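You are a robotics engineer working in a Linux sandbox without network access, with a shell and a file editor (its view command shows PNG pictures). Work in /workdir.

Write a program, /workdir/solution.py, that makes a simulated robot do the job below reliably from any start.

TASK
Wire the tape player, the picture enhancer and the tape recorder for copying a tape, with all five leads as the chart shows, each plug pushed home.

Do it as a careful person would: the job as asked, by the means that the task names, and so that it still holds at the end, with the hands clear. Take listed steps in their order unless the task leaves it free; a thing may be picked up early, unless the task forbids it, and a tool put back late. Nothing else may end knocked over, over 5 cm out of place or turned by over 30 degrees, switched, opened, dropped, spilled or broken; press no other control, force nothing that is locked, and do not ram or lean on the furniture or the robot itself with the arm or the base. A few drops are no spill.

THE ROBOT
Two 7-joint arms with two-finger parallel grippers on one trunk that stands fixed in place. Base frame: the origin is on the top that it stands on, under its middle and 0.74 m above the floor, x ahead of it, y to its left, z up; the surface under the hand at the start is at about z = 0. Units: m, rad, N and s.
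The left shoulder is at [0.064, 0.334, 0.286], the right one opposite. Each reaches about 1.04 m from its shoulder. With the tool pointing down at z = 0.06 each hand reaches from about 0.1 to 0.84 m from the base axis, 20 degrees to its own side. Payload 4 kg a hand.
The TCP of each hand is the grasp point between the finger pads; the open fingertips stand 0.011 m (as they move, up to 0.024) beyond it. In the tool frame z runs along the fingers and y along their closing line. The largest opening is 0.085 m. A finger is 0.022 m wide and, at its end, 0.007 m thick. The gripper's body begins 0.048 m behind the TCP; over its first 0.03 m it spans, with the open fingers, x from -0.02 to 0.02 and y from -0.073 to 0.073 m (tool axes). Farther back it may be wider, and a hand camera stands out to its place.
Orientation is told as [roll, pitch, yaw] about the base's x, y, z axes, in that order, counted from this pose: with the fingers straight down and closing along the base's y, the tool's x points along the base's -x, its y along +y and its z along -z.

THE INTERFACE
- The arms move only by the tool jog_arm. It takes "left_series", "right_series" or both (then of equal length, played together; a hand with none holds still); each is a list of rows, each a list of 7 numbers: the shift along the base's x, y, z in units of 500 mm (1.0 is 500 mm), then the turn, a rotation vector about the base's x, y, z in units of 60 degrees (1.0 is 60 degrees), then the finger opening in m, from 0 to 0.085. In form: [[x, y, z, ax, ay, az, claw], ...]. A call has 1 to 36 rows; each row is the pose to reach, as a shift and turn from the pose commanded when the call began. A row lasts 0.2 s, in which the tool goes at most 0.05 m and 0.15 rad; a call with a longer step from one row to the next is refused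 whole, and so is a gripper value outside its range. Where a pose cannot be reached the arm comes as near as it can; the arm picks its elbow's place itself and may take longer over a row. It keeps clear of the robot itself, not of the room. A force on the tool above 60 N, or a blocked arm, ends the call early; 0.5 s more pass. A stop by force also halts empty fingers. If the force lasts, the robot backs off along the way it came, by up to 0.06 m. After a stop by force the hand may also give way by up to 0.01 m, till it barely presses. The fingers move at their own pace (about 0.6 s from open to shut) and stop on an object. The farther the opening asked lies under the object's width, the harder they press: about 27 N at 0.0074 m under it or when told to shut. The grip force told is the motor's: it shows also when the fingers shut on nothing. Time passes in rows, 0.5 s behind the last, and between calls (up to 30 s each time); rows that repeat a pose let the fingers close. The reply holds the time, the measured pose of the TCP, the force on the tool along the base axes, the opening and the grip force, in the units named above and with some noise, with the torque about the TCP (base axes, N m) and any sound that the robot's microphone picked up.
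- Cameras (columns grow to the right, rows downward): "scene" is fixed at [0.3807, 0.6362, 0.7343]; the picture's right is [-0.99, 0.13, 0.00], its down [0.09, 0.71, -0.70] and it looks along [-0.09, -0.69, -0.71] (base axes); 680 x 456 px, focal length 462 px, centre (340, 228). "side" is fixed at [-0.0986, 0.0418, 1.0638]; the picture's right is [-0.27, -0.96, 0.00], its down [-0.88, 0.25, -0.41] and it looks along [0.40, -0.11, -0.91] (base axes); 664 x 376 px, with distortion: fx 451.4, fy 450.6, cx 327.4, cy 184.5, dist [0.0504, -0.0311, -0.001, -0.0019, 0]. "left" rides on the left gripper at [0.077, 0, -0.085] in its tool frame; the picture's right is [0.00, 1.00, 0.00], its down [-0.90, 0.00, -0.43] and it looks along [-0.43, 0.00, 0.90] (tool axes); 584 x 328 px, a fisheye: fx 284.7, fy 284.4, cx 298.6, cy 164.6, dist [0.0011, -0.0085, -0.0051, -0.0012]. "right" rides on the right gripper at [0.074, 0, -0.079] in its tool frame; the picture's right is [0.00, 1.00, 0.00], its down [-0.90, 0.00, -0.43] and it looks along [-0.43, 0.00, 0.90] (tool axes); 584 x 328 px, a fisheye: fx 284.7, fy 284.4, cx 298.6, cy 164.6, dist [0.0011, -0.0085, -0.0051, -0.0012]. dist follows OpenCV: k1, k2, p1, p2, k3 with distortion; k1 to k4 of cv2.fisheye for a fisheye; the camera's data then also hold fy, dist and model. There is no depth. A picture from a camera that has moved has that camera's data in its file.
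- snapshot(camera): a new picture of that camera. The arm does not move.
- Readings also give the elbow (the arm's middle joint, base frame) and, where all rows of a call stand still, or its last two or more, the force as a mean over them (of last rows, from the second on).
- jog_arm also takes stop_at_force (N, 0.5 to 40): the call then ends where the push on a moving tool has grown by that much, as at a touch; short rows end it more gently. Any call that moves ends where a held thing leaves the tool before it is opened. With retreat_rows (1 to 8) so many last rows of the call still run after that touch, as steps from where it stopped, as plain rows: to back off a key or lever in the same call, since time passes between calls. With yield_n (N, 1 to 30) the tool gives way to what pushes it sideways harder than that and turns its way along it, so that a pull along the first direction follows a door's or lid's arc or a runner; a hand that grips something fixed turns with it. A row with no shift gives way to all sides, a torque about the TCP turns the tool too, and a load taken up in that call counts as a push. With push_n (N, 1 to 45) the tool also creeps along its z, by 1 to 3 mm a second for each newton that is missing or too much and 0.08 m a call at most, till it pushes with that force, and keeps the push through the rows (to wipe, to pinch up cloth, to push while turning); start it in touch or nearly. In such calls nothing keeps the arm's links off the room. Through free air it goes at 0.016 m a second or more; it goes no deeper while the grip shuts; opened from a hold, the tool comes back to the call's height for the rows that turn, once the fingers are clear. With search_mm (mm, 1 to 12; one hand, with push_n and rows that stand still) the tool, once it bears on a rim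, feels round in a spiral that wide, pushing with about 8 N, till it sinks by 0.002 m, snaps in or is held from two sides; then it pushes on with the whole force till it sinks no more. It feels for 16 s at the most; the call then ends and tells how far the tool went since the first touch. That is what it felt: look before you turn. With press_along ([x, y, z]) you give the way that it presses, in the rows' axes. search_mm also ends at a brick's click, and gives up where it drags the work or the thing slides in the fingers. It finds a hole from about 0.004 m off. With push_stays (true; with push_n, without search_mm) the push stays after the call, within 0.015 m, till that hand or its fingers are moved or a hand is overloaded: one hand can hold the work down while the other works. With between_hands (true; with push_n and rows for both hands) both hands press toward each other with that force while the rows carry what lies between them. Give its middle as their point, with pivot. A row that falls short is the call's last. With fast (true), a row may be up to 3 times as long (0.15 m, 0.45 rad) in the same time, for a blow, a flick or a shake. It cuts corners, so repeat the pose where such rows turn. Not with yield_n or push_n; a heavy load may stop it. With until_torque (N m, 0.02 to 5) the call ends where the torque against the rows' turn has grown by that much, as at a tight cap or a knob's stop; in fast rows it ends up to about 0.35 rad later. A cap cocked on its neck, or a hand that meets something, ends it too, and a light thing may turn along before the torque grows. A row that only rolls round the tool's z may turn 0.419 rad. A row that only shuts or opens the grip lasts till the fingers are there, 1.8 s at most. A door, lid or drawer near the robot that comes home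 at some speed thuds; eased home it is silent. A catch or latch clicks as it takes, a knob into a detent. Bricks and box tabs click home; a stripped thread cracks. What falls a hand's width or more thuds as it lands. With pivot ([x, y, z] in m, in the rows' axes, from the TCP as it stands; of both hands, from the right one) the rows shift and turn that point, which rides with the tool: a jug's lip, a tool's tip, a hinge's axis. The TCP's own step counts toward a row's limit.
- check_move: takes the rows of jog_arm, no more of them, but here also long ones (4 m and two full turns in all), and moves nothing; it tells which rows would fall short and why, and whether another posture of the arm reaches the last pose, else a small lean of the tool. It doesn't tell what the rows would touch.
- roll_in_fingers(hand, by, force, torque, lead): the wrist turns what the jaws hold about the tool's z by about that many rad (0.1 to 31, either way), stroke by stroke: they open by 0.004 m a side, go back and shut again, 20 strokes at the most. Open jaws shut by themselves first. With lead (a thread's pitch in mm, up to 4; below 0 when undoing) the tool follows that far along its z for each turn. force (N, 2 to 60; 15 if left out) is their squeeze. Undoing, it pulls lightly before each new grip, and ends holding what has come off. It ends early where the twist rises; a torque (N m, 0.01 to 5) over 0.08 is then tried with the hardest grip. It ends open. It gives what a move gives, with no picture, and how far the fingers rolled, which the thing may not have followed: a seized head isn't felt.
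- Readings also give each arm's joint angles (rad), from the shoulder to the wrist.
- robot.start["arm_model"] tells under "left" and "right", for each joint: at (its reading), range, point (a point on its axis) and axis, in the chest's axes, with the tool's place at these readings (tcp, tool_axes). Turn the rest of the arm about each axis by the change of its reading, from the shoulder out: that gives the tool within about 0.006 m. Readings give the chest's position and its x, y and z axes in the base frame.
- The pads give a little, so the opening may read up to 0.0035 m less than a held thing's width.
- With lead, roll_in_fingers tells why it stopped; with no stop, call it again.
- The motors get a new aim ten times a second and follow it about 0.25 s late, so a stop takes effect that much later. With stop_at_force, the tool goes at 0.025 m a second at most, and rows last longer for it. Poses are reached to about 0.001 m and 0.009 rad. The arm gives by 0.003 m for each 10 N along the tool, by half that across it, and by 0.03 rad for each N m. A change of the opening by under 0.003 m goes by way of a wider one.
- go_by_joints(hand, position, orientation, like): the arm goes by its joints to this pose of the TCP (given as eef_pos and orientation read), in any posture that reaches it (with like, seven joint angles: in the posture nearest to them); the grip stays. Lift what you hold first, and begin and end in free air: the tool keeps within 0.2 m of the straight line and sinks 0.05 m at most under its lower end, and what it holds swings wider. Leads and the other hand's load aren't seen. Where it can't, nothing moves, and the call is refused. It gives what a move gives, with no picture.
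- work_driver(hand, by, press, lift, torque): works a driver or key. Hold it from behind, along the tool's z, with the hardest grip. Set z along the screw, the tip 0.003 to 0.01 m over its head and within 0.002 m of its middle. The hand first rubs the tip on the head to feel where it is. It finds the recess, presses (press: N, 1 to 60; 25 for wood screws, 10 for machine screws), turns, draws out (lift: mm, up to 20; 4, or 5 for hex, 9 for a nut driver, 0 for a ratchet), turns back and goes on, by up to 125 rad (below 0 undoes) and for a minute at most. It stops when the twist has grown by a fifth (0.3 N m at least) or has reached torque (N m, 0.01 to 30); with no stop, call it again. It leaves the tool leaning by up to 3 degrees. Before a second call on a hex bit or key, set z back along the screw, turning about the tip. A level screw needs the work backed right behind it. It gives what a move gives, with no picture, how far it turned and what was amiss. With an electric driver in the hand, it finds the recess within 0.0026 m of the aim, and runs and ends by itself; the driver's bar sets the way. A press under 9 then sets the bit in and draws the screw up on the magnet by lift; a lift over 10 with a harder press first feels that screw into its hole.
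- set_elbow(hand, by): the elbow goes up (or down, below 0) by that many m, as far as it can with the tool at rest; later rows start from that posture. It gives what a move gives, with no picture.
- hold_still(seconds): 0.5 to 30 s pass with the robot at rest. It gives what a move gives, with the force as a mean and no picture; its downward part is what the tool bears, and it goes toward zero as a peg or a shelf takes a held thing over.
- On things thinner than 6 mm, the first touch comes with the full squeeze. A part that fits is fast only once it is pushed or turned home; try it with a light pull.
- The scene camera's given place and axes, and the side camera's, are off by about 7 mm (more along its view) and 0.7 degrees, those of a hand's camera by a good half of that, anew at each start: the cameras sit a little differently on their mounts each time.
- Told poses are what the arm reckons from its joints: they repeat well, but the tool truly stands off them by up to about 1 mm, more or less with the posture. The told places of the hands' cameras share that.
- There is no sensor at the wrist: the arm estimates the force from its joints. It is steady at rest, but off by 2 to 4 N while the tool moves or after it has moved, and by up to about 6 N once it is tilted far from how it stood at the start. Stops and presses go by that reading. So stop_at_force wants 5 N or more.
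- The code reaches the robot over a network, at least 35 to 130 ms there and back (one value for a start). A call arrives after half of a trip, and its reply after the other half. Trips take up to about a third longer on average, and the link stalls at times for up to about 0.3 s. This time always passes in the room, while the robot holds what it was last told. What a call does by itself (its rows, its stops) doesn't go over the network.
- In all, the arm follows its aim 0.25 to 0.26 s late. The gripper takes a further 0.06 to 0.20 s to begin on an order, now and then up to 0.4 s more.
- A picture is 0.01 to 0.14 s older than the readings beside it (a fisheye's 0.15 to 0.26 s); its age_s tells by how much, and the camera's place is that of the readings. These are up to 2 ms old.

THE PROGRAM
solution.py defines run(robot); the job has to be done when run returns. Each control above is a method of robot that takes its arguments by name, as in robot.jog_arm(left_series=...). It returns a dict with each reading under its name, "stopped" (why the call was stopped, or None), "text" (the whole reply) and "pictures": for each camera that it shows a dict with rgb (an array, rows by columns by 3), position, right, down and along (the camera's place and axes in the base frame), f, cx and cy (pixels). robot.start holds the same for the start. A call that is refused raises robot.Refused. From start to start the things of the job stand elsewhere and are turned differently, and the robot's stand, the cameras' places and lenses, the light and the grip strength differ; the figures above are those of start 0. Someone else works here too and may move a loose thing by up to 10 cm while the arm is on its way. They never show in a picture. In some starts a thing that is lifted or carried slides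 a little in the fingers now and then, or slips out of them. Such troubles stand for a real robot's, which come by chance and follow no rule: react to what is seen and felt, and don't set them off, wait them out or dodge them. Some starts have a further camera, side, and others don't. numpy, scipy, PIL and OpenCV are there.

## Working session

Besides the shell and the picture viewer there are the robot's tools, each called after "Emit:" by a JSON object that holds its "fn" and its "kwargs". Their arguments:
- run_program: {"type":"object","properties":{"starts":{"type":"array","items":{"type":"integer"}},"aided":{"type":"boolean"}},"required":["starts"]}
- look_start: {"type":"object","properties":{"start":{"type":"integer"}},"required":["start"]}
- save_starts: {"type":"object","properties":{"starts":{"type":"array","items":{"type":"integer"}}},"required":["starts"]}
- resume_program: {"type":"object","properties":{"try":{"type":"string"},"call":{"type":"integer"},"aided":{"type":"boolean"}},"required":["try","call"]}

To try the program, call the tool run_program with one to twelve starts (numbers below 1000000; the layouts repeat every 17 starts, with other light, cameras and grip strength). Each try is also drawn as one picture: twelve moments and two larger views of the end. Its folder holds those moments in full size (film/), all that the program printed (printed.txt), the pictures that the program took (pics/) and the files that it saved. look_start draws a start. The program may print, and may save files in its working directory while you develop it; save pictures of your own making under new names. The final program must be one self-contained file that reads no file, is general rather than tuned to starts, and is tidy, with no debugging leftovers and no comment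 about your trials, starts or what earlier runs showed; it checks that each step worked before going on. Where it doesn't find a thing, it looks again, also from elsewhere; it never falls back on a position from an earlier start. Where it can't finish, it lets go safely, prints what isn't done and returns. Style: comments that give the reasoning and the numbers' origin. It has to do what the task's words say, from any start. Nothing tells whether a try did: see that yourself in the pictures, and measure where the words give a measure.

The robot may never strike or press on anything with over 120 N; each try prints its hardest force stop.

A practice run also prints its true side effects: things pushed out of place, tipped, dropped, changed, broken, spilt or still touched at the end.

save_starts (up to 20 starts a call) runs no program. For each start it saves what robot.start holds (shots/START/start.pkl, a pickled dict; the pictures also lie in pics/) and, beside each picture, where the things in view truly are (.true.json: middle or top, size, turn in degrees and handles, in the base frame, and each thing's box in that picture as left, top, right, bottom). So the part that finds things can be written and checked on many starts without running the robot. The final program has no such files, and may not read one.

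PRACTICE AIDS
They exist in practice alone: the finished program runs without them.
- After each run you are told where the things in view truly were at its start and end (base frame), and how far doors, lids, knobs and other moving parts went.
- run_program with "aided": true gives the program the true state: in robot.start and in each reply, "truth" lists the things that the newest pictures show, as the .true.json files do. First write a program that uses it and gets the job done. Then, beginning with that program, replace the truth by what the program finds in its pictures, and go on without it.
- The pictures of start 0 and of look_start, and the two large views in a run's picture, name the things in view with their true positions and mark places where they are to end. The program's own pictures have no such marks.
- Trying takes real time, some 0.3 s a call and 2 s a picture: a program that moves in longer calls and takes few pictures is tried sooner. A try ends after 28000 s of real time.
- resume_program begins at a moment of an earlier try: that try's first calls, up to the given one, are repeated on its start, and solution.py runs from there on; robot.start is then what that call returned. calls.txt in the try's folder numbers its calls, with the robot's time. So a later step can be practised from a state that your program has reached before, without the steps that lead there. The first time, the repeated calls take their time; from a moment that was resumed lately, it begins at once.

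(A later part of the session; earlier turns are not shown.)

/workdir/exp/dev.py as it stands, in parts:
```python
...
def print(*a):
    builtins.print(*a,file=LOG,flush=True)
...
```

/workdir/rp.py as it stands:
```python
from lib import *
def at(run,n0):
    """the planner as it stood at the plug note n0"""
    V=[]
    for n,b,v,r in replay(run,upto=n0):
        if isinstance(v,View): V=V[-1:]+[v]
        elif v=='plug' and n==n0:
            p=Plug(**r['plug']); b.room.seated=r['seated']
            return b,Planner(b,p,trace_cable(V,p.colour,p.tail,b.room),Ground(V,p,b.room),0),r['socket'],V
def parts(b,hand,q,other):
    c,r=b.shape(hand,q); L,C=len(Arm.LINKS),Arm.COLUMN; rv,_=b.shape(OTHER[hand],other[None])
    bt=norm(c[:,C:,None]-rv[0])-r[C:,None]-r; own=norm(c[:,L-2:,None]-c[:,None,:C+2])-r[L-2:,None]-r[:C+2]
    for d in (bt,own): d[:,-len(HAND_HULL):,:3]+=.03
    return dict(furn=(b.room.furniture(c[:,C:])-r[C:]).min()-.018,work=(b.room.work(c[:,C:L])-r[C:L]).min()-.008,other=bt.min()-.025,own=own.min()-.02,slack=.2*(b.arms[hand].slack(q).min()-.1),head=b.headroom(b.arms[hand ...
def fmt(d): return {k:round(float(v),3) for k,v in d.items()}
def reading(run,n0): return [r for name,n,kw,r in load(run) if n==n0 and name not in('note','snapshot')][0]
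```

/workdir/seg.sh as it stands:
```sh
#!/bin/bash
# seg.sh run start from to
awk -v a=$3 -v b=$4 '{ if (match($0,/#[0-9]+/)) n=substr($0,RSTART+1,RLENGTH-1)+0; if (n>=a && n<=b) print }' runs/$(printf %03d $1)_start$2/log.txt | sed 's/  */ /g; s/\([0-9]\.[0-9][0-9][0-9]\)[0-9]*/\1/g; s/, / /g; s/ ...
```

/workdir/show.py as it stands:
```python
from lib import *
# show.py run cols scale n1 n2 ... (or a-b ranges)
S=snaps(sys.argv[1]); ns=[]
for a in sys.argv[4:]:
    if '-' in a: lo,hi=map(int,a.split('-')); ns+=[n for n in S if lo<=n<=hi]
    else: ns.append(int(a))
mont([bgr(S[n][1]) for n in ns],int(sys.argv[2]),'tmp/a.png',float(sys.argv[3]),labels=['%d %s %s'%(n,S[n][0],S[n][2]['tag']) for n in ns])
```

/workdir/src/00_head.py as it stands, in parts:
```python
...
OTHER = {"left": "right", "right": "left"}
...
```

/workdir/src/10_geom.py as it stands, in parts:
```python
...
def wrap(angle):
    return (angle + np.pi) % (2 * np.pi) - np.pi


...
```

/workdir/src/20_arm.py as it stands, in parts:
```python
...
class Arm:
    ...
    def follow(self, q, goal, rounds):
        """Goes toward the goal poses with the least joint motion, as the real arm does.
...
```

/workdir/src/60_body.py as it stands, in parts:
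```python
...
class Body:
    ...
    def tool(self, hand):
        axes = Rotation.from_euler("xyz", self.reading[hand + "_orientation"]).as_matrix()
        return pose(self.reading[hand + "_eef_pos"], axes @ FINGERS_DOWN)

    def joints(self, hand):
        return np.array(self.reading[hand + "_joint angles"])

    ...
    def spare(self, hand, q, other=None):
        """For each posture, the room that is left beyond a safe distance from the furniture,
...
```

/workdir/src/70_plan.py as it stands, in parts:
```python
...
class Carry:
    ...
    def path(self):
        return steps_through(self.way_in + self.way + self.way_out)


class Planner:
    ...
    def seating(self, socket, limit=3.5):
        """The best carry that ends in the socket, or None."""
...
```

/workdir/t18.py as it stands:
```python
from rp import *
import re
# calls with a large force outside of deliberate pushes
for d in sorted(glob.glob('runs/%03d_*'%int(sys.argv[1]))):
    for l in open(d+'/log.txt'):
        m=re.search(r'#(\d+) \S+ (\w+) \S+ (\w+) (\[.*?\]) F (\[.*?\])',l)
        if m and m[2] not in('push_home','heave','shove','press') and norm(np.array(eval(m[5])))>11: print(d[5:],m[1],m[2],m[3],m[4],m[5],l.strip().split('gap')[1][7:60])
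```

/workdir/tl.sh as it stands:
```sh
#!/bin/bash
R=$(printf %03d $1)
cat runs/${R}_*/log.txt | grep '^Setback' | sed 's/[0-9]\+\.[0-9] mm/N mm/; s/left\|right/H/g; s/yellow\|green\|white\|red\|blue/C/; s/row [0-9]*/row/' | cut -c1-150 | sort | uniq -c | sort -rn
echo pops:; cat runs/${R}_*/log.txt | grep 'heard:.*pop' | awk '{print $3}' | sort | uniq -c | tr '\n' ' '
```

Emit:
{"fn": "run_program", "kwargs": {"starts": [119,120,121,122,124,125,126,127,131,132,134,135], "aided": true}}

```text
start 119: the program ran to its end; ended at 1066 s after 421 calls; force stops 0; side effects: none; picture: runs/039_start119/film.png
truly, at the start (base frame, m): yellow lead middle [0.276, 0.15, 0.002]; yellow plug middle [0.28, 0.322, 0.007], turned 2.0 degrees; yellow plug middle [0.271, -0.022, 0.007], turned 3.0 degrees; green lead middle [0.322, -0.346, 0.002]; green plug middle [0.272, -0.182, 0.007], turned -169.0 degrees; green plug middle [0.374, -0.51, 0.007], turned 22.0 degrees; white lead middle [0.183, -0.064, 0.002]; white plug middle [0.169, 0.26, 0.006], turned -180.0 degrees; white plug middle [0.196, -0.389, 0.006], turned -7.0 degrees; red lead middle [0.197, -0.066, 0.003]; red plug middle [0.224, 0.264, 0.007], turned 58.0 degrees; red plug middle [0.165, -0.395, 0.007], turned -7.0 degrees; blue lead middle [0.15, -0.168, 0.003]; blue plug middle [0.09, 0.23, 0.006], turned 8.0 degrees; blue plug middle [0.203, -0.567, 0.006], turned -173.0 degrees; wiring chart middle [0.578, -0.094, 0.186], turned -88.0 degrees
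truly, at the end (base frame, m): yellow lead middle [0.344, -0.036, 0.17]; yellow plug middle [0.36, 0.034, 0.089], turned -117.0 degrees; yellow plug middle [0.357, -0.083, 0.074], turned 93.0 degrees; green lead middle [0.371, -0.236, 0.116]; green plug middle [0.358, -0.143, 0.074], turned 140.0 degrees; green plug middle [0.371, -0.286, 0.089], turned -88.0 degrees; white lead middle [0.319, -0.098, 0.069]; white plug middle [0.355, 0.134, 0.089], turned -120.0 degrees; white plug middle [0.383, -0.336, 0.09], turned -68.0 degrees; red lead middle [0.323, -0.147, 0.079]; red plug middle [0.357, 0.084, 0.089], turned -121.0 degrees; red plug middle [0.394, -0.384, 0.089], turned 171.0 degrees; blue lead middle [0.325, -0.132, 0.075]; blue plug middle [0.352, 0.184, 0.087], turned -137.0 degrees; blue plug middle [0.406, -0.432, 0.087], turned -90.0 degrees
seated 10 tries [1, 1, 2, 3, 1, 2, 1, 2, 1, 2] wall 2329

start 120: the program ran to its end; ended at 1183 s after 502 calls; force stops 0; side effects: none; picture: runs/039_start120/film.png
truly, at the start (base frame, m): yellow lead middle [0.269, 0.042, 0.002]; yellow plug middle [0.292, 0.213, 0.007], turned 167.0 degrees; yellow plug middle [0.246, -0.128, 0.007], turned -6.0 degrees; green lead middle [0.293, -0.271, 0.002]; green plug middle [0.301, -0.099, 0.007], turned 3.0 degrees; green plug middle [0.285, -0.442, 0.007], turned 1.0 degrees; white lead middle [0.297, 0.014, 0.002]; white plug middle [0.333, 0.343, 0.006], turned 174.0 degrees; white plug middle [0.252, -0.315, 0.006], turned -7.0 degrees; red lead middle [0.212, -0.041, 0.002]; red plug middle [0.24, 0.29, 0.007], turned 0.0 degrees; red plug middle [0.153, -0.365, 0.007], turned -20.0 degrees; blue lead middle [0.237, -0.061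, 0.002]; blue plug middle [0.288, 0.34, 0.007], turned 5.0 degrees; blue plug middle [0.186, -0.461, 0.006], turned -10.0 degrees; wiring chart middle [0.63, -0.065, 0.186], turned -90.0 degrees
truly, at the end (base frame, m): yellow lead middle [0.412, 0.022, 0.173]; yellow plug middle [0.414, 0.077, 0.09], turned -97.0 degrees; yellow plug middle [0.427, -0.015, 0.074], turned -176.0 degrees; green lead middle [0.424, -0.133, 0.17]; green plug middle [0.435, -0.074, 0.074], turned -149.0 degrees; green plug middle [0.408, -0.21, 0.089], turned -72.0 degrees; white lead middle [0.382, -0.018, 0.105]; white plug middle [0.403, 0.177, 0.089], turned -117.0 degrees; white plug middle [0.409, -0.26, 0.089], turned 75.0 degrees; red lead middle [0.358, -0.082, 0.076]; red plug middle [0.408, 0.127, 0.089], turned -102.0 degrees; red plug middle [0.409, -0.31, 0.089], turned -149.0 degrees; blue lead middle [0.351, -0.066, 0.072]; blue plug middle [0.398, 0.226, 0.087], turned -98.0 degrees; blue plug middle [0.409, -0.36, 0.087], turned -117.0 degrees
seated 10 tries [9, 1, 3, 1, 1, 1, 2, 1, 1, 1] wall 2638

start 121: the program ran to its end; ended at 976 s after 414 calls; force stops 0; side effects: none; picture: runs/039_start121/film.png
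truly, at the start (base frame, m): yellow lead middle [0.29, 0.216, 0.002]; yellow plug middle [0.273, 0.387, 0.007], turned 9.0 degrees; yellow plug middle [0.306, 0.045, 0.007], turned 10.0 degrees; green lead middle [0.267, -0.177, 0.002]; green plug middle [0.256, -0.005, 0.007], turned 9.0 degrees; green plug middle [0.277, -0.348, 0.007], turned 7.0 degrees; white lead middle [0.202, 0.007, 0.002]; white plug middle [0.198, 0.339, 0.007], turned 8.0 degrees; white plug middle [0.205, -0.324, 0.006], turned 2.0 degrees; red lead middle [0.227, 0.082, 0.002]; red plug middle [0.215, 0.414, 0.007], turned 5.0 degrees; red plug middle [0.239, -0.249, 0.007], turned 10.0 degrees; blue lead middle [0.157, 0.026, 0.002]; blue plug middle [0.144, 0.43, 0.007], turned 10.0 degrees; blue plug middle [0.17, -0.378, 0.006], turned 3.0 degrees; wiring chart middle [0.579, 0.035, 0.186], turned -90.0 degrees
truly, at the end (base frame, m): yellow lead middle [0.4, 0.068, 0.135]; yellow plug middle [0.403, 0.177, 0.089], turned -106.0 degrees; yellow plug middle [0.365, 0.045, 0.074], turned 75.0 degrees; green lead middle [0.334, -0.078, 0.146]; green plug middle [0.38, -0.013, 0.074], turned 114.0 degrees; green plug middle [0.369, -0.121, 0.089], turned -67.0 degrees; white lead middle [0.34, 0.05, 0.078]; white plug middle [0.396, 0.277, 0.089], turned -12.0 degrees; white plug middle [0.37, -0.171, 0.089], turned -54.0 degrees; red lead middle [0.331, 0.015, 0.079]; red plug middle [0.399, 0.227, 0.089], turned -112.0 degrees; red plug middle [0.372, -0.22, 0.089], turned -156.0 degrees; blue lead middle [0.331, 0.03, 0.074]; blue plug middle [0.393, 0.327, 0.087], turned -96.0 degrees; blue plug middle [0.373, -0.271, 0.087], turned 104.0 degrees
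seated 10 tries [2, 2, 1, 1, 1, 1, 1, 1, 2, 1] wall 2137

start 122: the program ran to its end; ended at 919 s after 409 calls; force stops 0; side effects: none; picture: runs/039_start122/film.png
truly, at the start (base frame, m): yellow lead middle [0.404, 0.018, 0.031]; yellow plug middle [0.348, 0.167, 0.007], turned -167.0 degrees; yellow plug middle [0.527, -0.07, 0.067], turned 73.0 degrees; green lead middle [0.408, -0.378, 0.002]; green plug middle [0.39, -0.209, 0.007], turned 4.0 degrees; green plug middle [0.451, -0.543, 0.006], turned 19.0 degrees; white lead middle [0.315, -0.038, 0.002]; white plug middle [0.298, 0.293, 0.007], turned 11.0 degrees; white plug middle [0.335, -0.369, 0.006], turned 5.0 degrees; red lead middle [0.254, -0.216, 0.002]; red plug middle [0.195, 0.11, 0.007], turned 12.0 degrees; red plug middle [0.313, -0.542, 0.007], turned 18.0 degrees; blue lead middle [0.365, -0.258, 0.004]; blue plug middle [0.322, 0.11, 0.008], turned -76.0 degrees; blue plug middle [0.36, -0.656, 0.007], turned 6.0 degrees; tape recorder middle [0.506, -0.347, 0.038], turned -82.0 degrees
truly, at the end (base frame, m): yellow lead middle [0.43, -0.018, 0.093]; yellow plug middle [0.456, 0.028, 0.089], turned -115.0 degrees; yellow plug middle [0.465, -0.085, 0.074], turned 148.0 degrees; green lead middle [0.455, -0.211, 0.17]; green plug middle [0.464, -0.145, 0.075], turned 81.0 degrees; green plug middle [0.451, -0.283, 0.089], turned -116.0 degrees; white lead middle [0.414, -0.101, 0.074]; white plug middle [0.458, 0.127, 0.09], turned -87.0 degrees; white plug middle [0.461, -0.332, 0.089], turned -73.0 degrees; red lead middle [0.409, -0.151, 0.085]; red plug middle [0.457, 0.077, 0.089], turned -116.0 degrees; red plug middle [0.472, -0.381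, 0.089], turned -109.0 degrees; blue lead middle [0.421, -0.14, 0.073]; blue plug middle [0.459, 0.177, 0.087], turned -73.0 degrees; blue plug middle [0.483, -0.43, 0.087], turned -155.0 degrees
seated 10 tries [1, 1, 1, 1, 1, 1, 1, 1, 1, 1] wall 2036

start 124: the program ran to its end; ended at 700 s after 319 calls; force stops 0; side effects: none; picture: runs/039_start124/film.png
truly, at the start (base frame, m): yellow lead middle [0.35, 0.235, 0.002]; yellow plug middle [0.339, 0.407, 0.007], turned 7.0 degrees; yellow plug middle [0.362, 0.064, 0.007], turned 12.0 degrees; green lead middle [0.298, -0.154, 0.007]; green plug middle [0.382, -0.014, 0.006], turned 141.0 degrees; green plug middle [0.314, -0.309, 0.006], turned 27.0 degrees; white lead middle [0.341, 0.084, 0.007]; white plug middle [0.299, 0.387, 0.006], turned -2.0 degrees; white plug middle [0.256, -0.189, 0.008], turned -89.0 degrees; red lead middle [0.315, -0.13, 0.002]; red plug middle [0.283, 0.2, 0.006], turned 4.0 degrees; red plug middle [0.348, -0.459, 0.007], turned 10.0 degrees; blue lead middle [0.24, -0.088, 0.002]; blue plug middle [0.276, 0.315, 0.007], turned 3.0 degrees; blue plug middle [0.203, -0.49, 0.006], turned -4.0 degrees; tape recorder middle [0.506, -0.247, 0.038], turned -91.0 degrees
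truly, at the end (base frame, m): yellow lead middle [0.433, 0.067, 0.104]; yellow plug middle [0.451, 0.133, 0.09], turned -103.0 degrees; yellow plug middle [0.455, 0.009, 0.074], turned -32.0 degrees; green lead middle [0.426, -0.115, 0.096]; green plug middle [0.456, -0.051, 0.074], turned -20.0 degrees; green plug middle [0.455, -0.171, 0.089], turned 44.0 degrees; white lead middle [0.428, 0.025, 0.116]; white plug middle [0.454, 0.233, 0.089], turned -57.0 degrees; white plug middle [0.453, -0.221, 0.09], turned -125.0 degrees; red lead middle [0.411, -0.041, 0.077]; red plug middle [0.453, 0.183, 0.089], turned -134.0 degrees; red plug middle [0.452, -0.271, 0.089], turned -70.0 degrees; blue lead middle [0.405, -0.021, 0.068]; blue plug middle [0.456, 0.283, 0.087], turned -121.0 degrees; blue plug middle [0.451, -0.321, 0.087], turned -97.0 degrees
seated 10 tries [1, 1, 1, 2, 1, 1, 1, 1, 1, 1] wall 1892

start 125: the program ran to its end; ended at 654 s after 271 calls; force stops 0; side effects: none; picture: runs/039_start125/film.png
truly, at the start (base frame, m): yellow lead middle [0.385, 0.194, 0.002]; yellow plug middle [0.425, 0.361, 0.007], turned -10.0 degrees; yellow plug middle [0.344, 0.027, 0.007], turned -9.0 degrees; green lead middle [0.385, -0.302, 0.002]; green plug middle [0.379, -0.13, 0.007], turned 7.0 degrees; green plug middle [0.391, -0.473, 0.007], turned 6.0 degrees; white lead middle [0.332, -0.123, 0.002]; white plug middle [0.35, 0.207, 0.006], turned 168.0 degrees; white plug middle [0.333, -0.455, 0.006], turned 1.0 degrees; red lead middle [0.295, -0.034, 0.002]; red plug middle [0.331, 0.295, 0.007], turned -6.0 degrees; red plug middle [0.259, -0.364, 0.007], turned 2.0 degrees; blue lead middle [0.216, -0.195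, 0.002]; blue plug middle [0.211, 0.209, 0.007], turned 9.0 degrees; blue plug middle [0.221, -0.599, 0.006], turned 2.0 degrees; tape player middle [0.512, 0.151, 0.038], turned -93.0 degrees
truly, at the end (base frame, m): yellow lead middle [0.457, 0.046, 0.111]; yellow plug middle [0.456, 0.079, 0.089], turned 15.0 degrees; yellow plug middle [0.457, -0.041, 0.074], turned 18.0 degrees; green lead middle [0.444, -0.154, 0.171]; green plug middle [0.455, -0.101, 0.074], turned 104.0 degrees; green plug middle [0.46, -0.211, 0.089], turned -71.0 degrees; white lead middle [0.406, -0.051, 0.081]; white plug middle [0.46, 0.179, 0.09], turned 44.0 degrees; white plug middle [0.458, -0.261, 0.089], turned -56.0 degrees; red lead middle [0.41, -0.08, 0.088]; red plug middle [0.458, 0.128, 0.089], turned -100.0 degrees; red plug middle [0.455, -0.312, 0.089], turned 174.0 degrees; blue lead middle [0.406, -0.067, 0.07]; blue plug middle [0.463, 0.228, 0.087], turned -122.0 degrees; blue plug middle [0.454, -0.361, 0.087], turned -112.0 degrees
seated 10 tries [1, 1, 2, 1, 1, 1, 1, 1, 1, 1] wall 1676

start 126: the program ran to its end; ended at 817 s after 353 calls; force stops 0; side effects: none; picture: runs/039_start126/film.png
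truly, at the start (base frame, m): yellow lead middle [0.334, 0.213, 0.007]; yellow plug middle [0.368, 0.381, 0.006], turned -13.0 degrees; yellow plug middle [0.287, 0.048, 0.006], turned 162.0 degrees; green lead middle [0.382, -0.22, 0.002]; green plug middle [0.353, -0.051, 0.007], turned 15.0 degrees; green plug middle [0.41, -0.389, 0.007], turned 14.0 degrees; white lead middle [0.319, 0.029, 0.003]; white plug middle [0.305, 0.358, 0.006], turned -3.0 degrees; white plug middle [0.311, -0.298, 0.006], turned 169.0 degrees; red lead middle [0.315, -0.066, 0.002]; red plug middle [0.38, 0.257, 0.007], turned -13.0 degrees; red plug middle [0.279, -0.395, 0.007], turned 1.0 degrees; blue lead middle [0.218, 0.127, 0.002]; blue plug middle [0.19, 0.53, 0.007], turned 12.0 degrees; blue plug middle [0.246, -0.276, 0.006], turned 5.0 degrees; tape recorder middle [0.494, -0.186, 0.038], turned -88.0 degrees
truly, at the end (base frame, m): yellow lead middle [0.466, 0.108, 0.168]; yellow plug middle [0.476, 0.182, 0.089], turned 47.0 degrees; yellow plug middle [0.437, 0.066, 0.074], turned 140.0 degrees; green lead middle [0.411, -0.062, 0.162]; green plug middle [0.443, 0.006, 0.074], turned 151.0 degrees; green plug middle [0.438, -0.113, 0.089], turned -77.0 degrees; white lead middle [0.408, 0.056, 0.075]; white plug middle [0.472, 0.281, 0.089], turned -58.0 degrees; white plug middle [0.44, -0.162, 0.089], turned -52.0 degrees; red lead middle [0.413, 0.012, 0.078]; red plug middle [0.474, 0.231, 0.089], turned -106.0 degrees; red plug middle [0.442, -0.213, 0.089], turned -147.0 degrees; blue lead middle [0.395, 0.037, 0.07]; blue plug middle [0.47, 0.331, 0.087], turned -95.0 degrees; blue plug middle [0.444, -0.263, 0.087], turned -126.0 degrees
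seated 10 tries [1, 1, 2, 1, 2, 1, 1, 1, 2, 1] wall 1908

start 127: the program ran to its end; ended at 774 s after 325 calls; force stops 0; side effects: none; picture: runs/039_start127/film.png
truly, at the start (base frame, m): yellow lead middle [0.365, 0.202, 0.002]; yellow plug middle [0.363, 0.373, 0.007], turned 13.0 degrees; yellow plug middle [0.367, 0.03, 0.007], turned 2.0 degrees; green lead middle [0.397, -0.167, 0.002]; green plug middle [0.41, 0.005, 0.007], turned 1.0 degrees; green plug middle [0.383, -0.338, 0.007], turned -1.0 degrees; white lead middle [0.311, -0.016, 0.002]; white plug middle [0.323, 0.313, 0.007], turned 113.0 degrees; white plug middle [0.301, -0.347, 0.007], turned 0.0 degrees; red lead middle [0.349, -0.092, 0.003]; red plug middle [0.274, 0.222, 0.006], turned 29.0 degrees; red plug middle [0.378, -0.421, 0.006], turned -175.0 degrees; blue lead middle [0.247, -0.119, 0.002]; blue plug middle [0.239, 0.285, 0.007], turned 9.0 degrees; blue plug middle [0.255, -0.523, 0.006], turned 2.0 degrees; tape recorder middle [0.511, -0.246, 0.038], turned -86.0 degrees
truly, at the end (base frame, m): yellow lead middle [0.469, 0.062, 0.171]; yellow plug middle [0.458, 0.129, 0.089], turned -33.0 degrees; yellow plug middle [0.484, 0.017, 0.074], turned 71.0 degrees; green lead middle [0.477, -0.095, 0.171]; green plug middle [0.487, -0.044, 0.075], turned -56.0 degrees; green plug middle [0.474, -0.161, 0.09], turned 94.0 degrees; white lead middle [0.416, 0.004, 0.083]; white plug middle [0.448, 0.228, 0.089], turned 26.0 degrees; white plug middle [0.473, -0.211, 0.089], turned -77.0 degrees; red lead middle [0.425, -0.051, 0.08]; red plug middle [0.453, 0.178, 0.089], turned -100.0 degrees; red plug middle [0.473, -0.261, 0.089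], turned -83.0 degrees; blue lead middle [0.403, -0.029, 0.074]; blue plug middle [0.443, 0.278, 0.087], turned -86.0 degrees; blue plug middle [0.472, -0.311, 0.087], turned -92.0 degrees
seated 10 tries [1, 1, 2, 1, 1, 1, 1, 1, 1, 1] wall 1775

start 131: the program ran to its end; ended at 745 s after 318 calls; force stops 0; side effects: none; picture: runs/039_start131/film.png
truly, at the start (base frame, m): yellow lead middle [0.363, 0.226, 0.002]; yellow plug middle [0.353, 0.397, 0.007], turned 7.0 degrees; yellow plug middle [0.373, 0.054, 0.007], turned 8.0 degrees; green lead middle [0.388, -0.181, 0.002]; green plug middle [0.393, -0.009, 0.007], turned 3.0 degrees; green plug middle [0.382, -0.352, 0.007], turned 2.0 degrees; white lead middle [0.318, 0.107, 0.002]; white plug middle [0.312, 0.438, 0.007], turned 8.0 degrees; white plug middle [0.325, -0.225, 0.006], turned 2.0 degrees; red lead middle [0.221, 0.012, 0.003]; red plug middle [0.258, 0.341, 0.006], turned -4.0 degrees; red plug middle [0.192, -0.317, 0.006], turned 177.0 degrees; blue lead middle [0.2, -0.066, 0.002]; blue plug middle [0.136, 0.328, 0.007], turned 12.0 degrees; blue plug middle [0.225, -0.457, 0.006], turned -14.0 degrees; tape recorder middle [0.509, -0.233, 0.038], turned -94.0 degrees
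truly, at the end (base frame, m): yellow lead middle [0.456, 0.082, 0.172]; yellow plug middle [0.465, 0.145, 0.089], turned -100.0 degrees; yellow plug middle [0.462, 0.037, 0.074], turned 168.0 degrees; green lead middle [0.458, -0.083, 0.171]; green plug middle [0.462, -0.024, 0.074], turned -151.0 degrees; green plug middle [0.461, -0.154, 0.089], turned 139.0 degrees; white lead middle [0.423, 0.025, 0.077]; white plug middle [0.465, 0.245, 0.089], turned -93.0 degrees; white plug middle [0.458, -0.204, 0.089], turned -57.0 degrees; red lead middle [0.417, -0.023, 0.079]; red plug middle [0.465, 0.195, 0.089], turned -95.0 degrees; red plug middle [0.454, -0.254, 0.089], turned 168.0 degrees; blue lead middle [0.411, -0.007, 0.07]; blue plug middle [0.465, 0.295, 0.087], turned -113.0 degrees; blue plug middle [0.451, -0.304, 0.087], turned -87.0 degrees
seated 10 tries [1, 1, 2, 1, 1, 1, 1, 1, 2, 1] wall 1714

start 132: the program ran to its end; ended at 859 s after 391 calls; force stops 0; side effects: none; picture: runs/039_start132/film.png
truly, at the start (base frame, m): yellow lead middle [0.32, 0.084, 0.007]; yellow plug middle [0.342, 0.254, 0.006], turned -7.0 degrees; yellow plug middle [0.284, -0.084, 0.007], turned 170.0 degrees; green lead middle [0.334, -0.156, 0.004]; green plug middle [0.288, 0.009, 0.006], turned 19.0 degrees; green plug middle [0.364, -0.325, 0.006], turned -171.0 degrees; white lead middle [0.364, -0.101, 0.003]; white plug middle [0.293, 0.223, 0.006], turned 7.0 degrees; white plug middle [0.423, -0.426, 0.007], turned 50.0 degrees; red lead middle [0.335, 0.074, 0.002]; red plug middle [0.383, 0.4, 0.007], turned -5.0 degrees; red plug middle [0.28, -0.25, 0.007], turned 173.0 degrees; blue lead middle [0.269, 0.023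, 0.002]; blue plug middle [0.264, 0.427, 0.007], turned 8.0 degrees; blue plug middle [0.275, -0.381, 0.006], turned 2.0 degrees; tape recorder middle [0.5, -0.255, 0.038], turned -90.0 degrees
truly, at the end (base frame, m): yellow lead middle [0.479, 0.063, 0.165]; yellow plug middle [0.442, 0.142, 0.089], turned -40.0 degrees; yellow plug middle [0.476, 0.014, 0.075], turned 161.0 degrees; green lead middle [0.47, -0.104, 0.166]; green plug middle [0.475, -0.046, 0.074], turned 154.0 degrees; green plug middle [0.452, -0.188, 0.089], turned 118.0 degrees; white lead middle [0.456, -0.003, 0.12]; white plug middle [0.452, 0.241, 0.089], turned 171.0 degrees; white plug middle [0.456, -0.238, 0.089], turned -15.0 degrees; red lead middle [0.429, -0.041, 0.085]; red plug middle [0.447, 0.192, 0.089], turned -27.0 degrees; red plug middle [0.46, -0.288, 0.09], turned -85.0 degrees; blue lead middle [0.413, -0.021, 0.071]; blue plug middle [0.457, 0.291, 0.087], turned -113.0 degrees; blue plug middle [0.463, -0.337, 0.087], turned -139.0 degrees
seated 10 tries [1, 1, 3, 1, 1, 2, 1, 1, 1, 1] wall 2032

start 134: the program ran to its end; ended at 1170 s after 467 calls; force stops 0; side effects: none; picture: runs/039_start134/film.png
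truly, at the start (base frame, m): yellow lead middle [0.331, 0.181, 0.002]; yellow plug middle [0.327, 0.353, 0.007], turned 4.0 degrees; yellow plug middle [0.334, 0.009, 0.007], turned 6.0 degrees; green lead middle [0.26, -0.286, 0.002]; green plug middle [0.241, -0.117, 0.007], turned 8.0 degrees; green plug middle [0.277, -0.456, 0.007], turned 4.0 degrees; white lead middle [0.276, -0.061, 0.003]; white plug middle [0.282, 0.268, 0.006], turned 171.0 degrees; white plug middle [0.285, -0.391, 0.006], turned 3.0 degrees; red lead middle [0.263, -0.152, 0.003]; red plug middle [0.293, 0.175, 0.006], turned -2.0 degrees; red plug middle [0.236, -0.473, 0.006], turned -167.0 degrees; blue lead middle [0.216, -0.016, 0.002]; blue plug middle [0.238, 0.387, 0.007], turned 5.0 degrees; blue plug middle [0.194, -0.42, 0.006], turned -2.0 degrees; wiring chart middle [0.618, -0.051, 0.186], turned -92.0 degrees
truly, at the end (base frame, m): yellow lead middle [0.425, 0.035, 0.17]; yellow plug middle [0.387, 0.1, 0.089], turned -59.0 degrees; yellow plug middle [0.442, -0.025, 0.074], turned -102.0 degrees; green lead middle [0.404, -0.167, 0.099]; green plug middle [0.454, -0.084, 0.075], turned -117.0 degrees; green plug middle [0.39, -0.21, 0.089], turned 176.0 degrees; white lead middle [0.362, -0.02, 0.091]; white plug middle [0.387, 0.2, 0.089], turned -97.0 degrees; white plug middle [0.388, -0.26, 0.089], turned -91.0 degrees; red lead middle [0.365, -0.059, 0.089]; red plug middle [0.387, 0.15, 0.089], turned -167.0 degrees; red plug middle [0.387, -0.309, 0.089], turned -141.0 degrees; blue lead middle [0.348, -0.051, 0.075]; blue plug middle [0.387, 0.25, 0.087], turned -124.0 degrees; blue plug middle [0.386, -0.36, 0.087], turned -144.0 degrees
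seated 10 tries [2, 3, 1, 1, 2, 5, 1, 1, 1, 2] wall 2632

start 135: the program ran to its end; ended at 869 s after 400 calls; force stops 0; side effects: none; picture: runs/039_start135/film.png
truly, at the start (base frame, m): yellow lead middle [0.362, 0.202, 0.002]; yellow plug middle [0.372, 0.374, 0.007], turned 0.0 degrees; yellow plug middle [0.353, 0.031, 0.007], turned 2.0 degrees; green lead middle [0.36, -0.263, 0.002]; green plug middle [0.376, -0.092, 0.007], turned 0.0 degrees; green plug middle [0.344, -0.434, 0.007], turned -2.0 degrees; white lead middle [0.421, 0.119, 0.002]; white plug middle [0.448, 0.45, 0.007], turned 174.0 degrees; white plug middle [0.394, -0.211, 0.006], turned -3.0 degrees; red lead middle [0.249, 0.045, 0.002]; red plug middle [0.296, 0.372, 0.006], turned -11.0 degrees; red plug middle [0.192, -0.278, 0.007], turned 173.0 degrees; blue lead middle [0.238, -0.08, 0.003]; blue plug middle [0.219, 0.312, 0.007], turned 160.0 degrees; blue plug middle [0.299, -0.472, 0.006], turned 6.0 degrees; tape recorder middle [0.517, -0.256, 0.038], turned -89.0 degrees
truly, at the end (base frame, m): yellow lead middle [0.473, 0.08, 0.167]; yellow plug middle [0.481, 0.168, 0.089], turned -106.0 degrees; yellow plug middle [0.478, 0.013, 0.074], turned 161.0 degrees; green lead middle [0.446, -0.114, 0.167]; green plug middle [0.472, -0.047, 0.074], turned 138.0 degrees; green plug middle [0.464, -0.182, 0.089], turned -87.0 degrees; white lead middle [0.442, 0.018, 0.082]; white plug middle [0.494, 0.267, 0.089], turned -103.0 degrees; white plug middle [0.464, -0.232, 0.089], turned -106.0 degrees; red lead middle [0.434, -0.029, 0.081]; red plug middle [0.487, 0.217, 0.089], turned -95.0 degrees; red plug middle [0.464, -0.282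, 0.089], turned -98.0 degrees; blue lead middle [0.439, -0.011, 0.083]; blue plug middle [0.501, 0.316, 0.087], turned -100.0 degrees; blue plug middle [0.465, -0.332, 0.087], turned -41.0 degrees
seated 10 tries [1, 1, 1, 1, 1, 2, 1, 1, 1, 1] wall 2062
```

```bash
cd /workdir; cp -r src old/src_039; ./tl.sh 39; python3 t18.py 39; python3 sm.py 39 119 120 134 132 | cut -c1-190
```

```text
      2 Setback: the fingers are N mm apart, which is no proper hold.
      2 Setback: the arm has no room for that move.
      2 Setback: no clear way for the H arm.
      1 Setback: the plug is not where it was measuC.
      1 Setback: the plug did not snap in.
      1 Setback: the fingers came down on something.
      1 Setback: the H arm has no room for the carry.
      1 Setback: the H arm did not get there (None).
pops:
      1 get_ready START 119
  unpin 2 HEAVE rec (29 -6 10)
  #128 green r1 (374 -511 6) h-73 t0 SHIFT r r0 l0 k0 st7>(277 -598 8) s-113 c1.1
  #168 green e1 (286 -420 16) h-149 t-42 SEAT l r30 l58 k0 s165 c1.9 !no clear way for left arm.
  #184 green e2 (286 -419 16) h-149 t-42 SEAT l r30 l58 k0 s165 c2.0 !no clear way for left arm.
  #235 white r1 (195 -390 6) h-98 t0 SHIFT l r0 l50 k0 st62>(241 -345 8) s-113 c2.8
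  #299 red r1 (158 -377 6) h-97 t0 SHIFT r r0 l50 k-38 st13>(226 -418 8) s-113 c4.0
  #368 blue r1 (220 -501 14) h73 t53 SHIFT r r30 l-50 k0 st7>(233 -345 11) s-90 c0.6 !fingers are 0.0 mm apart, wh
START 120
  #58 green r1 (285 -441 6) h-92 t0 SEAT r r0 l58 k0 s-75 c1.6 !right arm has no room for ca POP SHOVE enh no DRAGGED
  #84 yellow p2 (443 96 83) h161 t6 SHIFT l r0 l-25 k0 st7>(443 183 84) s90 c0.4
  #110 yellow p3 (451 176 82) h146 t0 SHIFT l r0 l0 k0 st7>(437 223 82) s90 c0.7
  #129 yellow p4 (443 210 82) h141 t0 SHIFT l r0 l-25 k0 st13>(443 197 82) s90 c0.8
  #152 yellow p5 (445 199 82) h140 t0 SHIFT l r0 l-25 k0 st7>(445 218 82) s90 c0.8
  #169 yellow p6 (449 212 82) h134 t0 SHIFT r r0 l0 k0 st7>(449 205 82) s90 c0.7
  #190 yellow p7 (462 196 82) h143 t0 SHIFT l r0 l-25 k0 st7>(449 216 82) s90 c0.7
  #208 yellow p8 (454 207 82) h133 t0 SHIFT l r0 l-25 k0 st7>(456 186 82) s68 c0.8
  #259 green r2 (285 -441 6) h-92 t0 SEAT r r0 l58 k0 s-75 c1.8 !arm has no room for that mov
  #352 white p1 (332 343 6) h84 t0 SHIFT r r0 l25 k0 st7>(289 402 8) s112 c0.7
START 134
  unpin 1
  #39 yellow p1 (327 355 6) h90 t0 SHIFT l r0 l-50 k0 st7>(286 428 8) s90 c0.3
  #78 yellow e1 (358 -70 8) h-86 t4 SHOVE enh (33 5 0)
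  #105 yellow e2 (360 -70 6) h-107 t0 SHIFT l r0 l-25 k0 st13>(320 -84 8) s-90 c0.6
  #190 red p1 (290 172 6) h82 t0 SHIFT l r0 l25 k0 st86>(276 -4 8) s68 c2.7
  #232 white r1 (286 -344 15) h-118 t45 SHIFT l r30 l0 k0 st7>(259 -323 9) s-90 c0.8 !plug is not where it was mea
  #245 white r2 !right arm did not get there 
  #253 white r3 (287 -335 15) h-107 t9 SEAT l r30 l50 k0 s165 c5.8 !fingers are 0.0 mm apart, wh
  #295 white r4 (290 -340 10) h-108 t13 g4 SHIFT l r0 l0 k-25 st7>(247 -183 8) s-113 c2.7
  #413 blue r1 (190 -372 6) h-94 t0 SEAT r r0 l58 k-12 s-120 c1.6 !arm has no room for that mov
START 132
  unpin 2 HEAVE rec (6 -1 2)
  #131 green r1 (367 -320 6) h-79 t0 SEAT r r0 l50 k12 s-60 c1.4 !fingers came down on somethi
  #148 green r2 (368 -321 6) h-78 t0 SHIFT l r0 l25 k0 st62>(322 -262 8) s-67 c1.6
  #234 white r1 (382 -322 6) h-85 t0 SHOVE rec (3 -1 1)
```

```bash
cd /workdir && export OMP_NUM_THREADS=1 OPENBLAS_NUM_THREADS=1; ./seg.sh 39 120 36 80 | cut -c1-170; python3 show.py 39.120 3 0.8 44-76
```

```text
 #36 close_views right [0.286 -0.083 0.106] F [0.1 1.2 -0.7] gap 0.023
 #37 close_views right [0.286 -0.083 0.106] F [0.24 1.04 -0.86] gap 0.023
 #39 close_views go_ right [0.248 -0.051 0.101] F [-0.4 -2.0 -1.0] gap 0.023
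 #40 close_views right [0.248 -0.051 0.101] F [-0.73 -2.04 -0.63] gap 0.023
 PLUG #41 [ 0.251 -0.122 0.006] head -126 tilt 0 match 0.75 err [-1.2 0.1 -0.5] yaw 143.0 tilt 90
 SEAT left roll 0 lean 22 skew 0 rev 0 st 0.019 side -165 to [ 0.396 -0.036 0.08 ] cost 1.74
 #42 get_ready go_ right [0.245 0.035 0.307] F [0.1 -1.2 -2.3] gap 0.023
 #43 get_ready go_ right [0.419 -0.113 0.510] F [-0.4 -0.4 -3.3] gap 0.023
 #44 get_ready go_ right [0.351 -0.329 0.719] F [0.0 0.3 -2.2] gap 0.023
 #45 get_ready left [0.372 0.024 0.234] F [-0.7 2.6 0.9] gap 0.023
 #46 get_ready left [0.258 -0.113 0.080] F [-2.5 3.3 0.3] gap 0.023
 #47 take left [0.259 -0.113 0.051] F [-2.8 3.1 0.7] gap 0.023
 #49 take left [0.258 -0.114 0.026] F [-1.7 3.3 0.4] gap 0.023
 #50 take left [0.258 -0.114 0.026] F [-1.71 3.28 0.52] gap 0.012
 #51 carry_out left [0.258 -0.113 0.102] F [-0.7 3.4 -1.0] gap 0.012
 #52 carry_out left [0.375 -0.041 0.106] F [-4.2 0.4 1.2] gap 0.012
 #54 push_home left [0.376 -0.041 0.106] F [-4.5 -0.1 1.0] gap 0.012
 #55 push_home left [0.376 -0.041 0.086] F [-2.6 -1.0 -5.2] gap 0.012 heard: snap TOUCH r14
 #56 push_home left [0.376 -0.041 0.084] F [-6.62 2.09 11.69] gap 0.012
 #57 carry_out left [0.376 -0.041 0.084] F [-3.25 0.14 1.82] gap 0.023
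 #58 carry_out left [0.329 -0.054 0.156] F [-2.6 -0.7 2.3] gap 0.023
== #58 t127 green ('recorder' 'VIDEO IN') 1
 guess #58 green [ 0.282 -0.443 0.006] head -92 match 0.69
 #59 close_views right [0.295 -0.419 0.113] F [-0.4 -0.1 -0.1] gap 0.023
 #60 close_views right [0.295 -0.419 0.113] F [-0.38 0.11 -0.23] gap 0.023
 #62 close_views right [0.292 -0.456 0.109] F [0.8 1.7 -0.9] gap 0.023
 #63 close_views right [0.292 -0.456 0.109] F [0.53 1.6 -1.28] gap 0.023
 PLUG #64 [ 0.285 -0.441 0.006] head -92 tilt 0 match 0.78 err [ 0.2 1. -0.5] yaw 1.0 tilt 90
 SEAT right roll 0 lean 58 skew 0 rev 0 st 0.019 side -75 to [ 0.408 -0.21 0.094] cost 1.57
 #65 get_ready left [0.464 0.132 0.373] F [-1.5 -0.4 0.0] gap 0.023 heard: pop
 #66 get_ready left [0.352 0.328 0.718] F [-1.8 0.5 3.4] gap 0.023
 #67 get_ready right [0.286 -0.422 0.117] F [-4.0 -3.9 0.3] gap 0.023
 #68 get_ready go_ right [0.286 -0.422 0.117] F [-3.6 -3.4 0.5] gap 0.023
Setback: the right arm has no room for the carry.
 REVIEW #68 enhancer
 #69 review right [0.294 -0.036 0.237] F [-0.3 -1.1 -1.0] gap 0.023
 #70 review right [0.294 -0.037 0.237] F [-0.39 -0.48 -1.14] gap 0.023
 #72 review right [0.360 0.063 0.28] F [-0.9 -1.9 -0.9] gap 0.023
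 #73 review right [0.360 0.063 0.280] F [-1.29 -2.53 -1.0] gap 0.023
 #75 review go_ right [0.367 -0.070 0.246] F [0.4 1.1 -2.6] gap 0.023
 #76 review right [0.367 -0.070 0.246] F [0.11 0.51 -3.1] gap 0.023
 seated 2 snaps 2 pops 1
 REVIEW #77 player
 #78 review left [0.445 0.179 0.525] F [-2.2 1.3 1.0] gap 0.023
 #79 review left [0.398 0.073 0.309] F [-1.4 2.1 1.5] gap 0.023
 #80 review left [0.398 0.073 0.31] F [-1.23 1.99 1.54] gap 0.023
```

View /workdir/tmp/a.png

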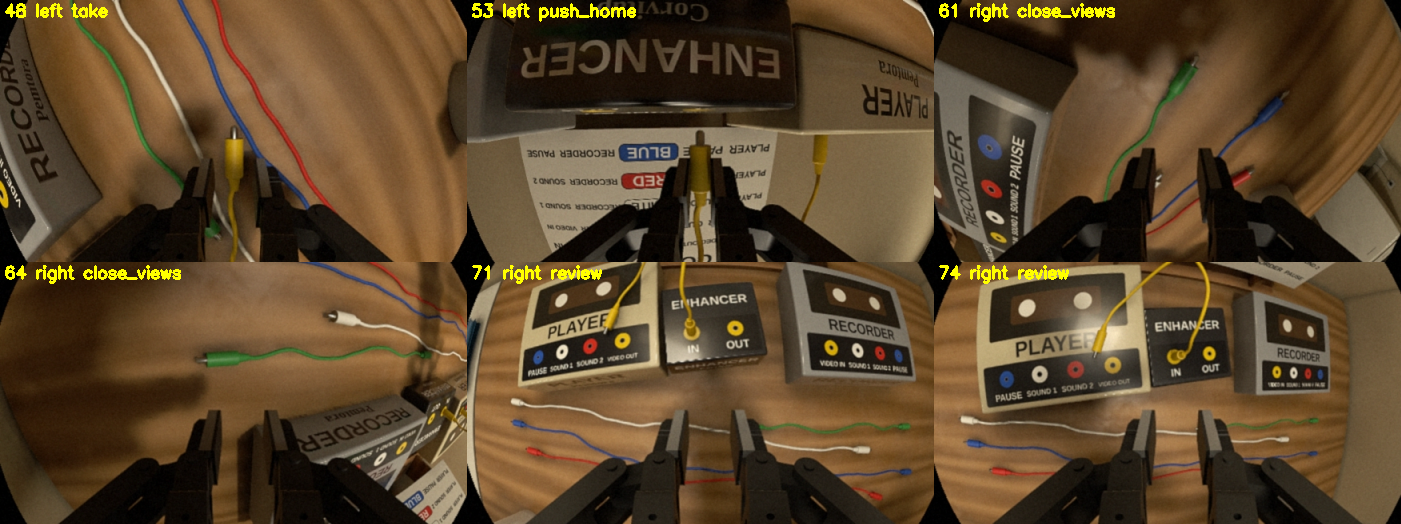

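```bash
cd /workdir && export OMP_NUM_THREADS=1 OPENBLAS_NUM_THREADS=1; cat > t20.py <<'E'
from rp import *
for a in sys.argv[1:]:
    run,n,m=a.split(':'); b,P,s,V=at(run,int(n)); c=P.seating(s); h=c.hand; print(run,h,c.posture.round(2),round(c.cost,2))
    R=reading(run,int(m)); b.reading=R; path=c.path
    k0=int(np.argmin([np.abs(T-b.tool(h)).max() for T in path])); print(' real',b.joints(h),k0,len(path))
    for name,q,k in (('plan',c.posture,0),('real',b.joints(h),k0)):
        Q=[q]
        for T in path[k:]: Q.append(b.arms[h].follow(Q[-1][None],T,2)[0][0])
        Q=np.array(Q); sp=b.spare(h,Q); i=sp.argmin(); print('  ',name,i+k,Q[i].round(2),fmt(parts(b,h,Q[i][None],b.joints(OTHER[h]))),'at k0',Q[k0-k+1].round(2))
E
grep -B12 "no room for that" runs/039_start{120,134}/log.txt | grep -v "close_v\|guess" | cut -c1-140 | sed 's/runs.039_//; s/F \[.*//; s/  */ /g'
```

```text
start120/log.txt- #267 577.1 get_ready go_ right [0.2859, -0.4235, 0.1174] 
start120/log.txt- #268 578.9 take jog right [0.286, -0.4236, 0.0465] 
start120/log.txt- #269 579.9 take jog right [0.2861, -0.4227, 0.0475] 
start120/log.txt- #271 582.3 take jog right [0.2857, -0.4237, 0.0223] 
start120/log.txt- #272 583.6 take jog right [0.2856, -0.4238, 0.0225] 
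start120/log.txt- #273 591.8 carry_out jog right [0.2859, -0.4225, 0.206] 
start120/log.txt- #274 592.6 lay_back jog right [0.2858, -0.4237, 0.2058] 
start120/log.txt- #275 600.5 lay_back jog right [0.2862, -0.4238, 0.0273] 
start120/log.txt- #276 601.4 lay_back jog right [0.286, -0.4238, 0.0226] 
start120/log.txt- #277 602.2 lay_back jog right [0.2861, -0.4225, 0.0224] 
start120/log.txt- #278 603.4 lay_back jog right [0.2861, -0.4225, 0.0224] 
start120/log.txt- #279 605.1 lay_back jog right [0.286, -0.4234, 0.1121] 
start120/log.txt:Setback: the arm has no room for that move.
--
start134/log.txt- SEAT right roll 0 lean 58 skew -12 rev 0 st 0.019 side -120 to [ 0.385 -0.361 0.094] cost 1.58
start134/log.txt- #422 1053.6 get_ready go_ left [0.3512, 0.3283, 0.7194] 
start134/log.txt- #423 1055.7 get_ready go_ right [0.245, -0.3832, 0.2289] 
start134/log.txt- #424 1059.4 get_ready go_ right [0.1945, -0.3549, 0.197] 
start134/log.txt- #425 1062.7 take jog right [0.1935, -0.3546, 0.0481] 
start134/log.txt- #427 1065.0 take jog right [0.1946, -0.3553, 0.022] 
start134/log.txt- #428 1066.4 take jog right [0.1946, -0.3552, 0.0222] 
start134/log.txt- #429 1073.3 carry_out jog right [0.1943, -0.3544, 0.1756] 
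start134/log.txt- #430 1080.1 lay_back jog right [0.1938, -0.3549, 0.0224] 
start134/log.txt- #431 1080.9 lay_back jog right [0.1938, -0.3549, 0.0225] 
start134/log.txt- #432 1082.1 lay_back jog right [0.1938, -0.3549, 0.0224] 
start134/log.txt- #433 1084.5 lay_back jog right [0.1934, -0.355, 0.1928] 
start134/log.txt:Setback: the arm has no room for that move.
```

```bash
cd /workdir && export OMP_NUM_THREADS=1 OPENBLAS_NUM_THREADS=1; grep "PLUG #26" runs/039_start120/log.txt | cut -c1-12;  grep "PLUG #4[12]" runs/039_start134/log.txt | cut -c1-12; python3 t20.py 39.120:64:68 39.120:265:273 39.134:421:429 2>&1 | cut -c1-230; grep -B3 "did not get" runs/039_start134/log.txt | cut -c1-400
```

```text
 PLUG #265 [
 PLUG #421 [
39.120 right [ 1.18  0.89  0.8   2.39  0.45  0.65 -2.49] 1.31
 real [ 1.201  0.911  0.831  2.393  0.414  0.637 -2.445] 4 26
   plan 0 [ 1.18  0.89  0.8   2.39  0.45  0.65 -2.49] {'furn': 0.174, 'work': 0.068, 'other': 0.264, 'own': 0.085, 'slack': 0.007, 'head': 0.009} at k0 [ 1.17  0.9   0.79  2.39  0.45  0.64 -2.49]
   real 5 [ 1.19  0.92  0.83  2.39  0.41  0.63 -2.45] {'furn': 0.168, 'work': 0.067, 'other': 0.254, 'own': 0.085, 'slack': 0.007, 'head': 0.006} at k0 [ 1.19  0.92  0.83  2.39  0.41  0.63 -2.45]
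39.120 right [ 1.18  0.89  0.8   2.39  0.45  0.65 -2.49] 1.26
 real [ 1.325  0.627  0.99   2.358  0.524  0.923 -2.363] 6 26
   plan 0 [ 1.18  0.89  0.8   2.39  0.45  0.65 -2.49] {'furn': 0.174, 'work': 0.068, 'other': 0.27, 'own': 0.085, 'slack': 0.007, 'head': 0.009} at k0 [ 1.3   0.6   0.95  2.36  0.55  0.94 -2.4 ]
   real 7 [ 1.32  0.62  0.99  2.36  0.53  0.92 -2.36] {'furn': 0.16, 'work': 0.078, 'other': 0.315, 'own': 0.067, 'slack': 0.014, 'head': 0.077} at k0 [ 1.32  0.62  0.99  2.36  0.53  0.92 -2.36]
39.134 right [ 1.1   0.51  0.36  2.3   0.33  1.27 -2.81] 1.3
 real [ 1.306  0.632  0.66   2.325  0.234  1.143 -2.627] 8 27
   plan 0 [ 1.1   0.51  0.36  2.3   0.33  1.27 -2.81] {'furn': 0.189, 'work': 0.081, 'other': 0.337, 'own': -0.001, 'slack': 0.025, 'head': 0.004} at k0 [ 1.09  0.57  0.36  2.32  0.32  1.19 -2.82]
   real 9 [ 1.31  0.63  0.66  2.33  0.23  1.14 -2.63] {'furn': 0.164, 'work': 0.078, 'other': 0.29, 'own': 0.007, 'slack': 0.021, 'head': -0.006} at k0 [ 1.31  0.63  0.66  2.33  0.23  1.14 -2.63]
       #250 608.9 close_views jog right [0.2774, -0.3734, 0.1085] F [0.23, 1.29, 0.4] gap 0.0237
       #252 613.3 close_views jog right [0.2854, -0.3368, 0.1649] F [-1.7, -1.1, 0.7] gap 0.0237
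       #253 616.7 close_views go_ right [0.2841, -0.337, 0.1636] F [0.3, 0.9, 0.5] gap 0.0237
Setback: the right arm did not get there (None).
```

```bash
cd /workdir && export OMP_NUM_THREADS=1 OPENBLAS_NUM_THREADS=1; cat > t20.py <<'E'
from rp import *
for a in sys.argv[1:]:
    run,n,m,side=a.split(':'); b,P,s,V=at(run,int(n))
    old=P.ends
    def ends(so,held):
        e,c=old(so,held); k=np.abs(wrap(np.arctan2(e[:,1,2],e[:,0,2])-np.radians(int(side))))<.01; return e[k],c[k]
    P.ends=ends
    c=P.seating(s); h=c.hand; print(run,h,c.posture.round(2),round(c.cost,2),np.degrees(c.grasp.kind[1:4]))
    R=reading(run,int(m)); b.reading=R; path=c.path
    k0=int(np.argmin([np.abs(T-b.tool(h)).max() for T in path])); print(' real',b.joints(h),k0,len(path))
    for name,q,k in (('plan',c.posture,0),('real',b.joints(h),k0)):
        for i,T in enumerate(path[k:]):
            q,l=b.arms[h].follow(q[None],T,2); q=q[0]
            p=parts(b,h,q[None],b.joints(OTHER[h])); del p['head']; w=min(p,key=p.get)
            if i+k>k0 and (p[w]<.01 or l[0]>.001): print('  ',name,i+k,q.round(2),l.round(4),w,round(p[w],3))
E
python3 t20.py 39.120:64:68:-75 39.134:421:429:-120 2>&1 | cut -c1-230
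```

```text
39.120 right [ 1.18  0.89  0.8   2.39  0.45  0.65 -2.49] 1.31 [ 0. 58.  0.]
 real [ 1.201  0.911  0.831  2.393  0.414  0.637 -2.445] 4 26
   plan 5 [ 1.23  0.75  0.87  2.39  0.5   0.78 -2.44] [0.] slack 0.009
   plan 15 [ 1.24  0.03  1.29  2.23 -0.23  0.96 -1.2 ] [0.0015] slack 0.04
   real 5 [ 1.25  0.77  0.91  2.39  0.47  0.76 -2.4 ] [0.] slack 0.009
   real 15 [ 1.35  0.03  1.41  2.23 -0.24  0.96 -1.18] [0.0042] slack 0.04
   real 16 [ 1.16  0.22  1.45  2.22 -0.53  1.11 -0.77] [0.0028] slack 0.042
39.134 right [ 1.1   0.51  0.36  2.3   0.33  1.27 -2.81] 1.3 [  0.  58. -12.]
 real [ 1.306  0.632  0.66   2.325  0.234  1.143 -2.627] 8 27
   real 17 [ 0.83 -0.02  1.23  2.37 -0.21  0.77 -1.48] [0.0024] slack 0.011
   real 18 [ 0.69  0.14  1.38  2.38 -0.57  0.89 -0.97] [0.006] slack 0.011
   real 19 [ 0.39  0.25  1.27  2.38 -0.76  1.03 -0.66] [0.0015] slack 0.011
```

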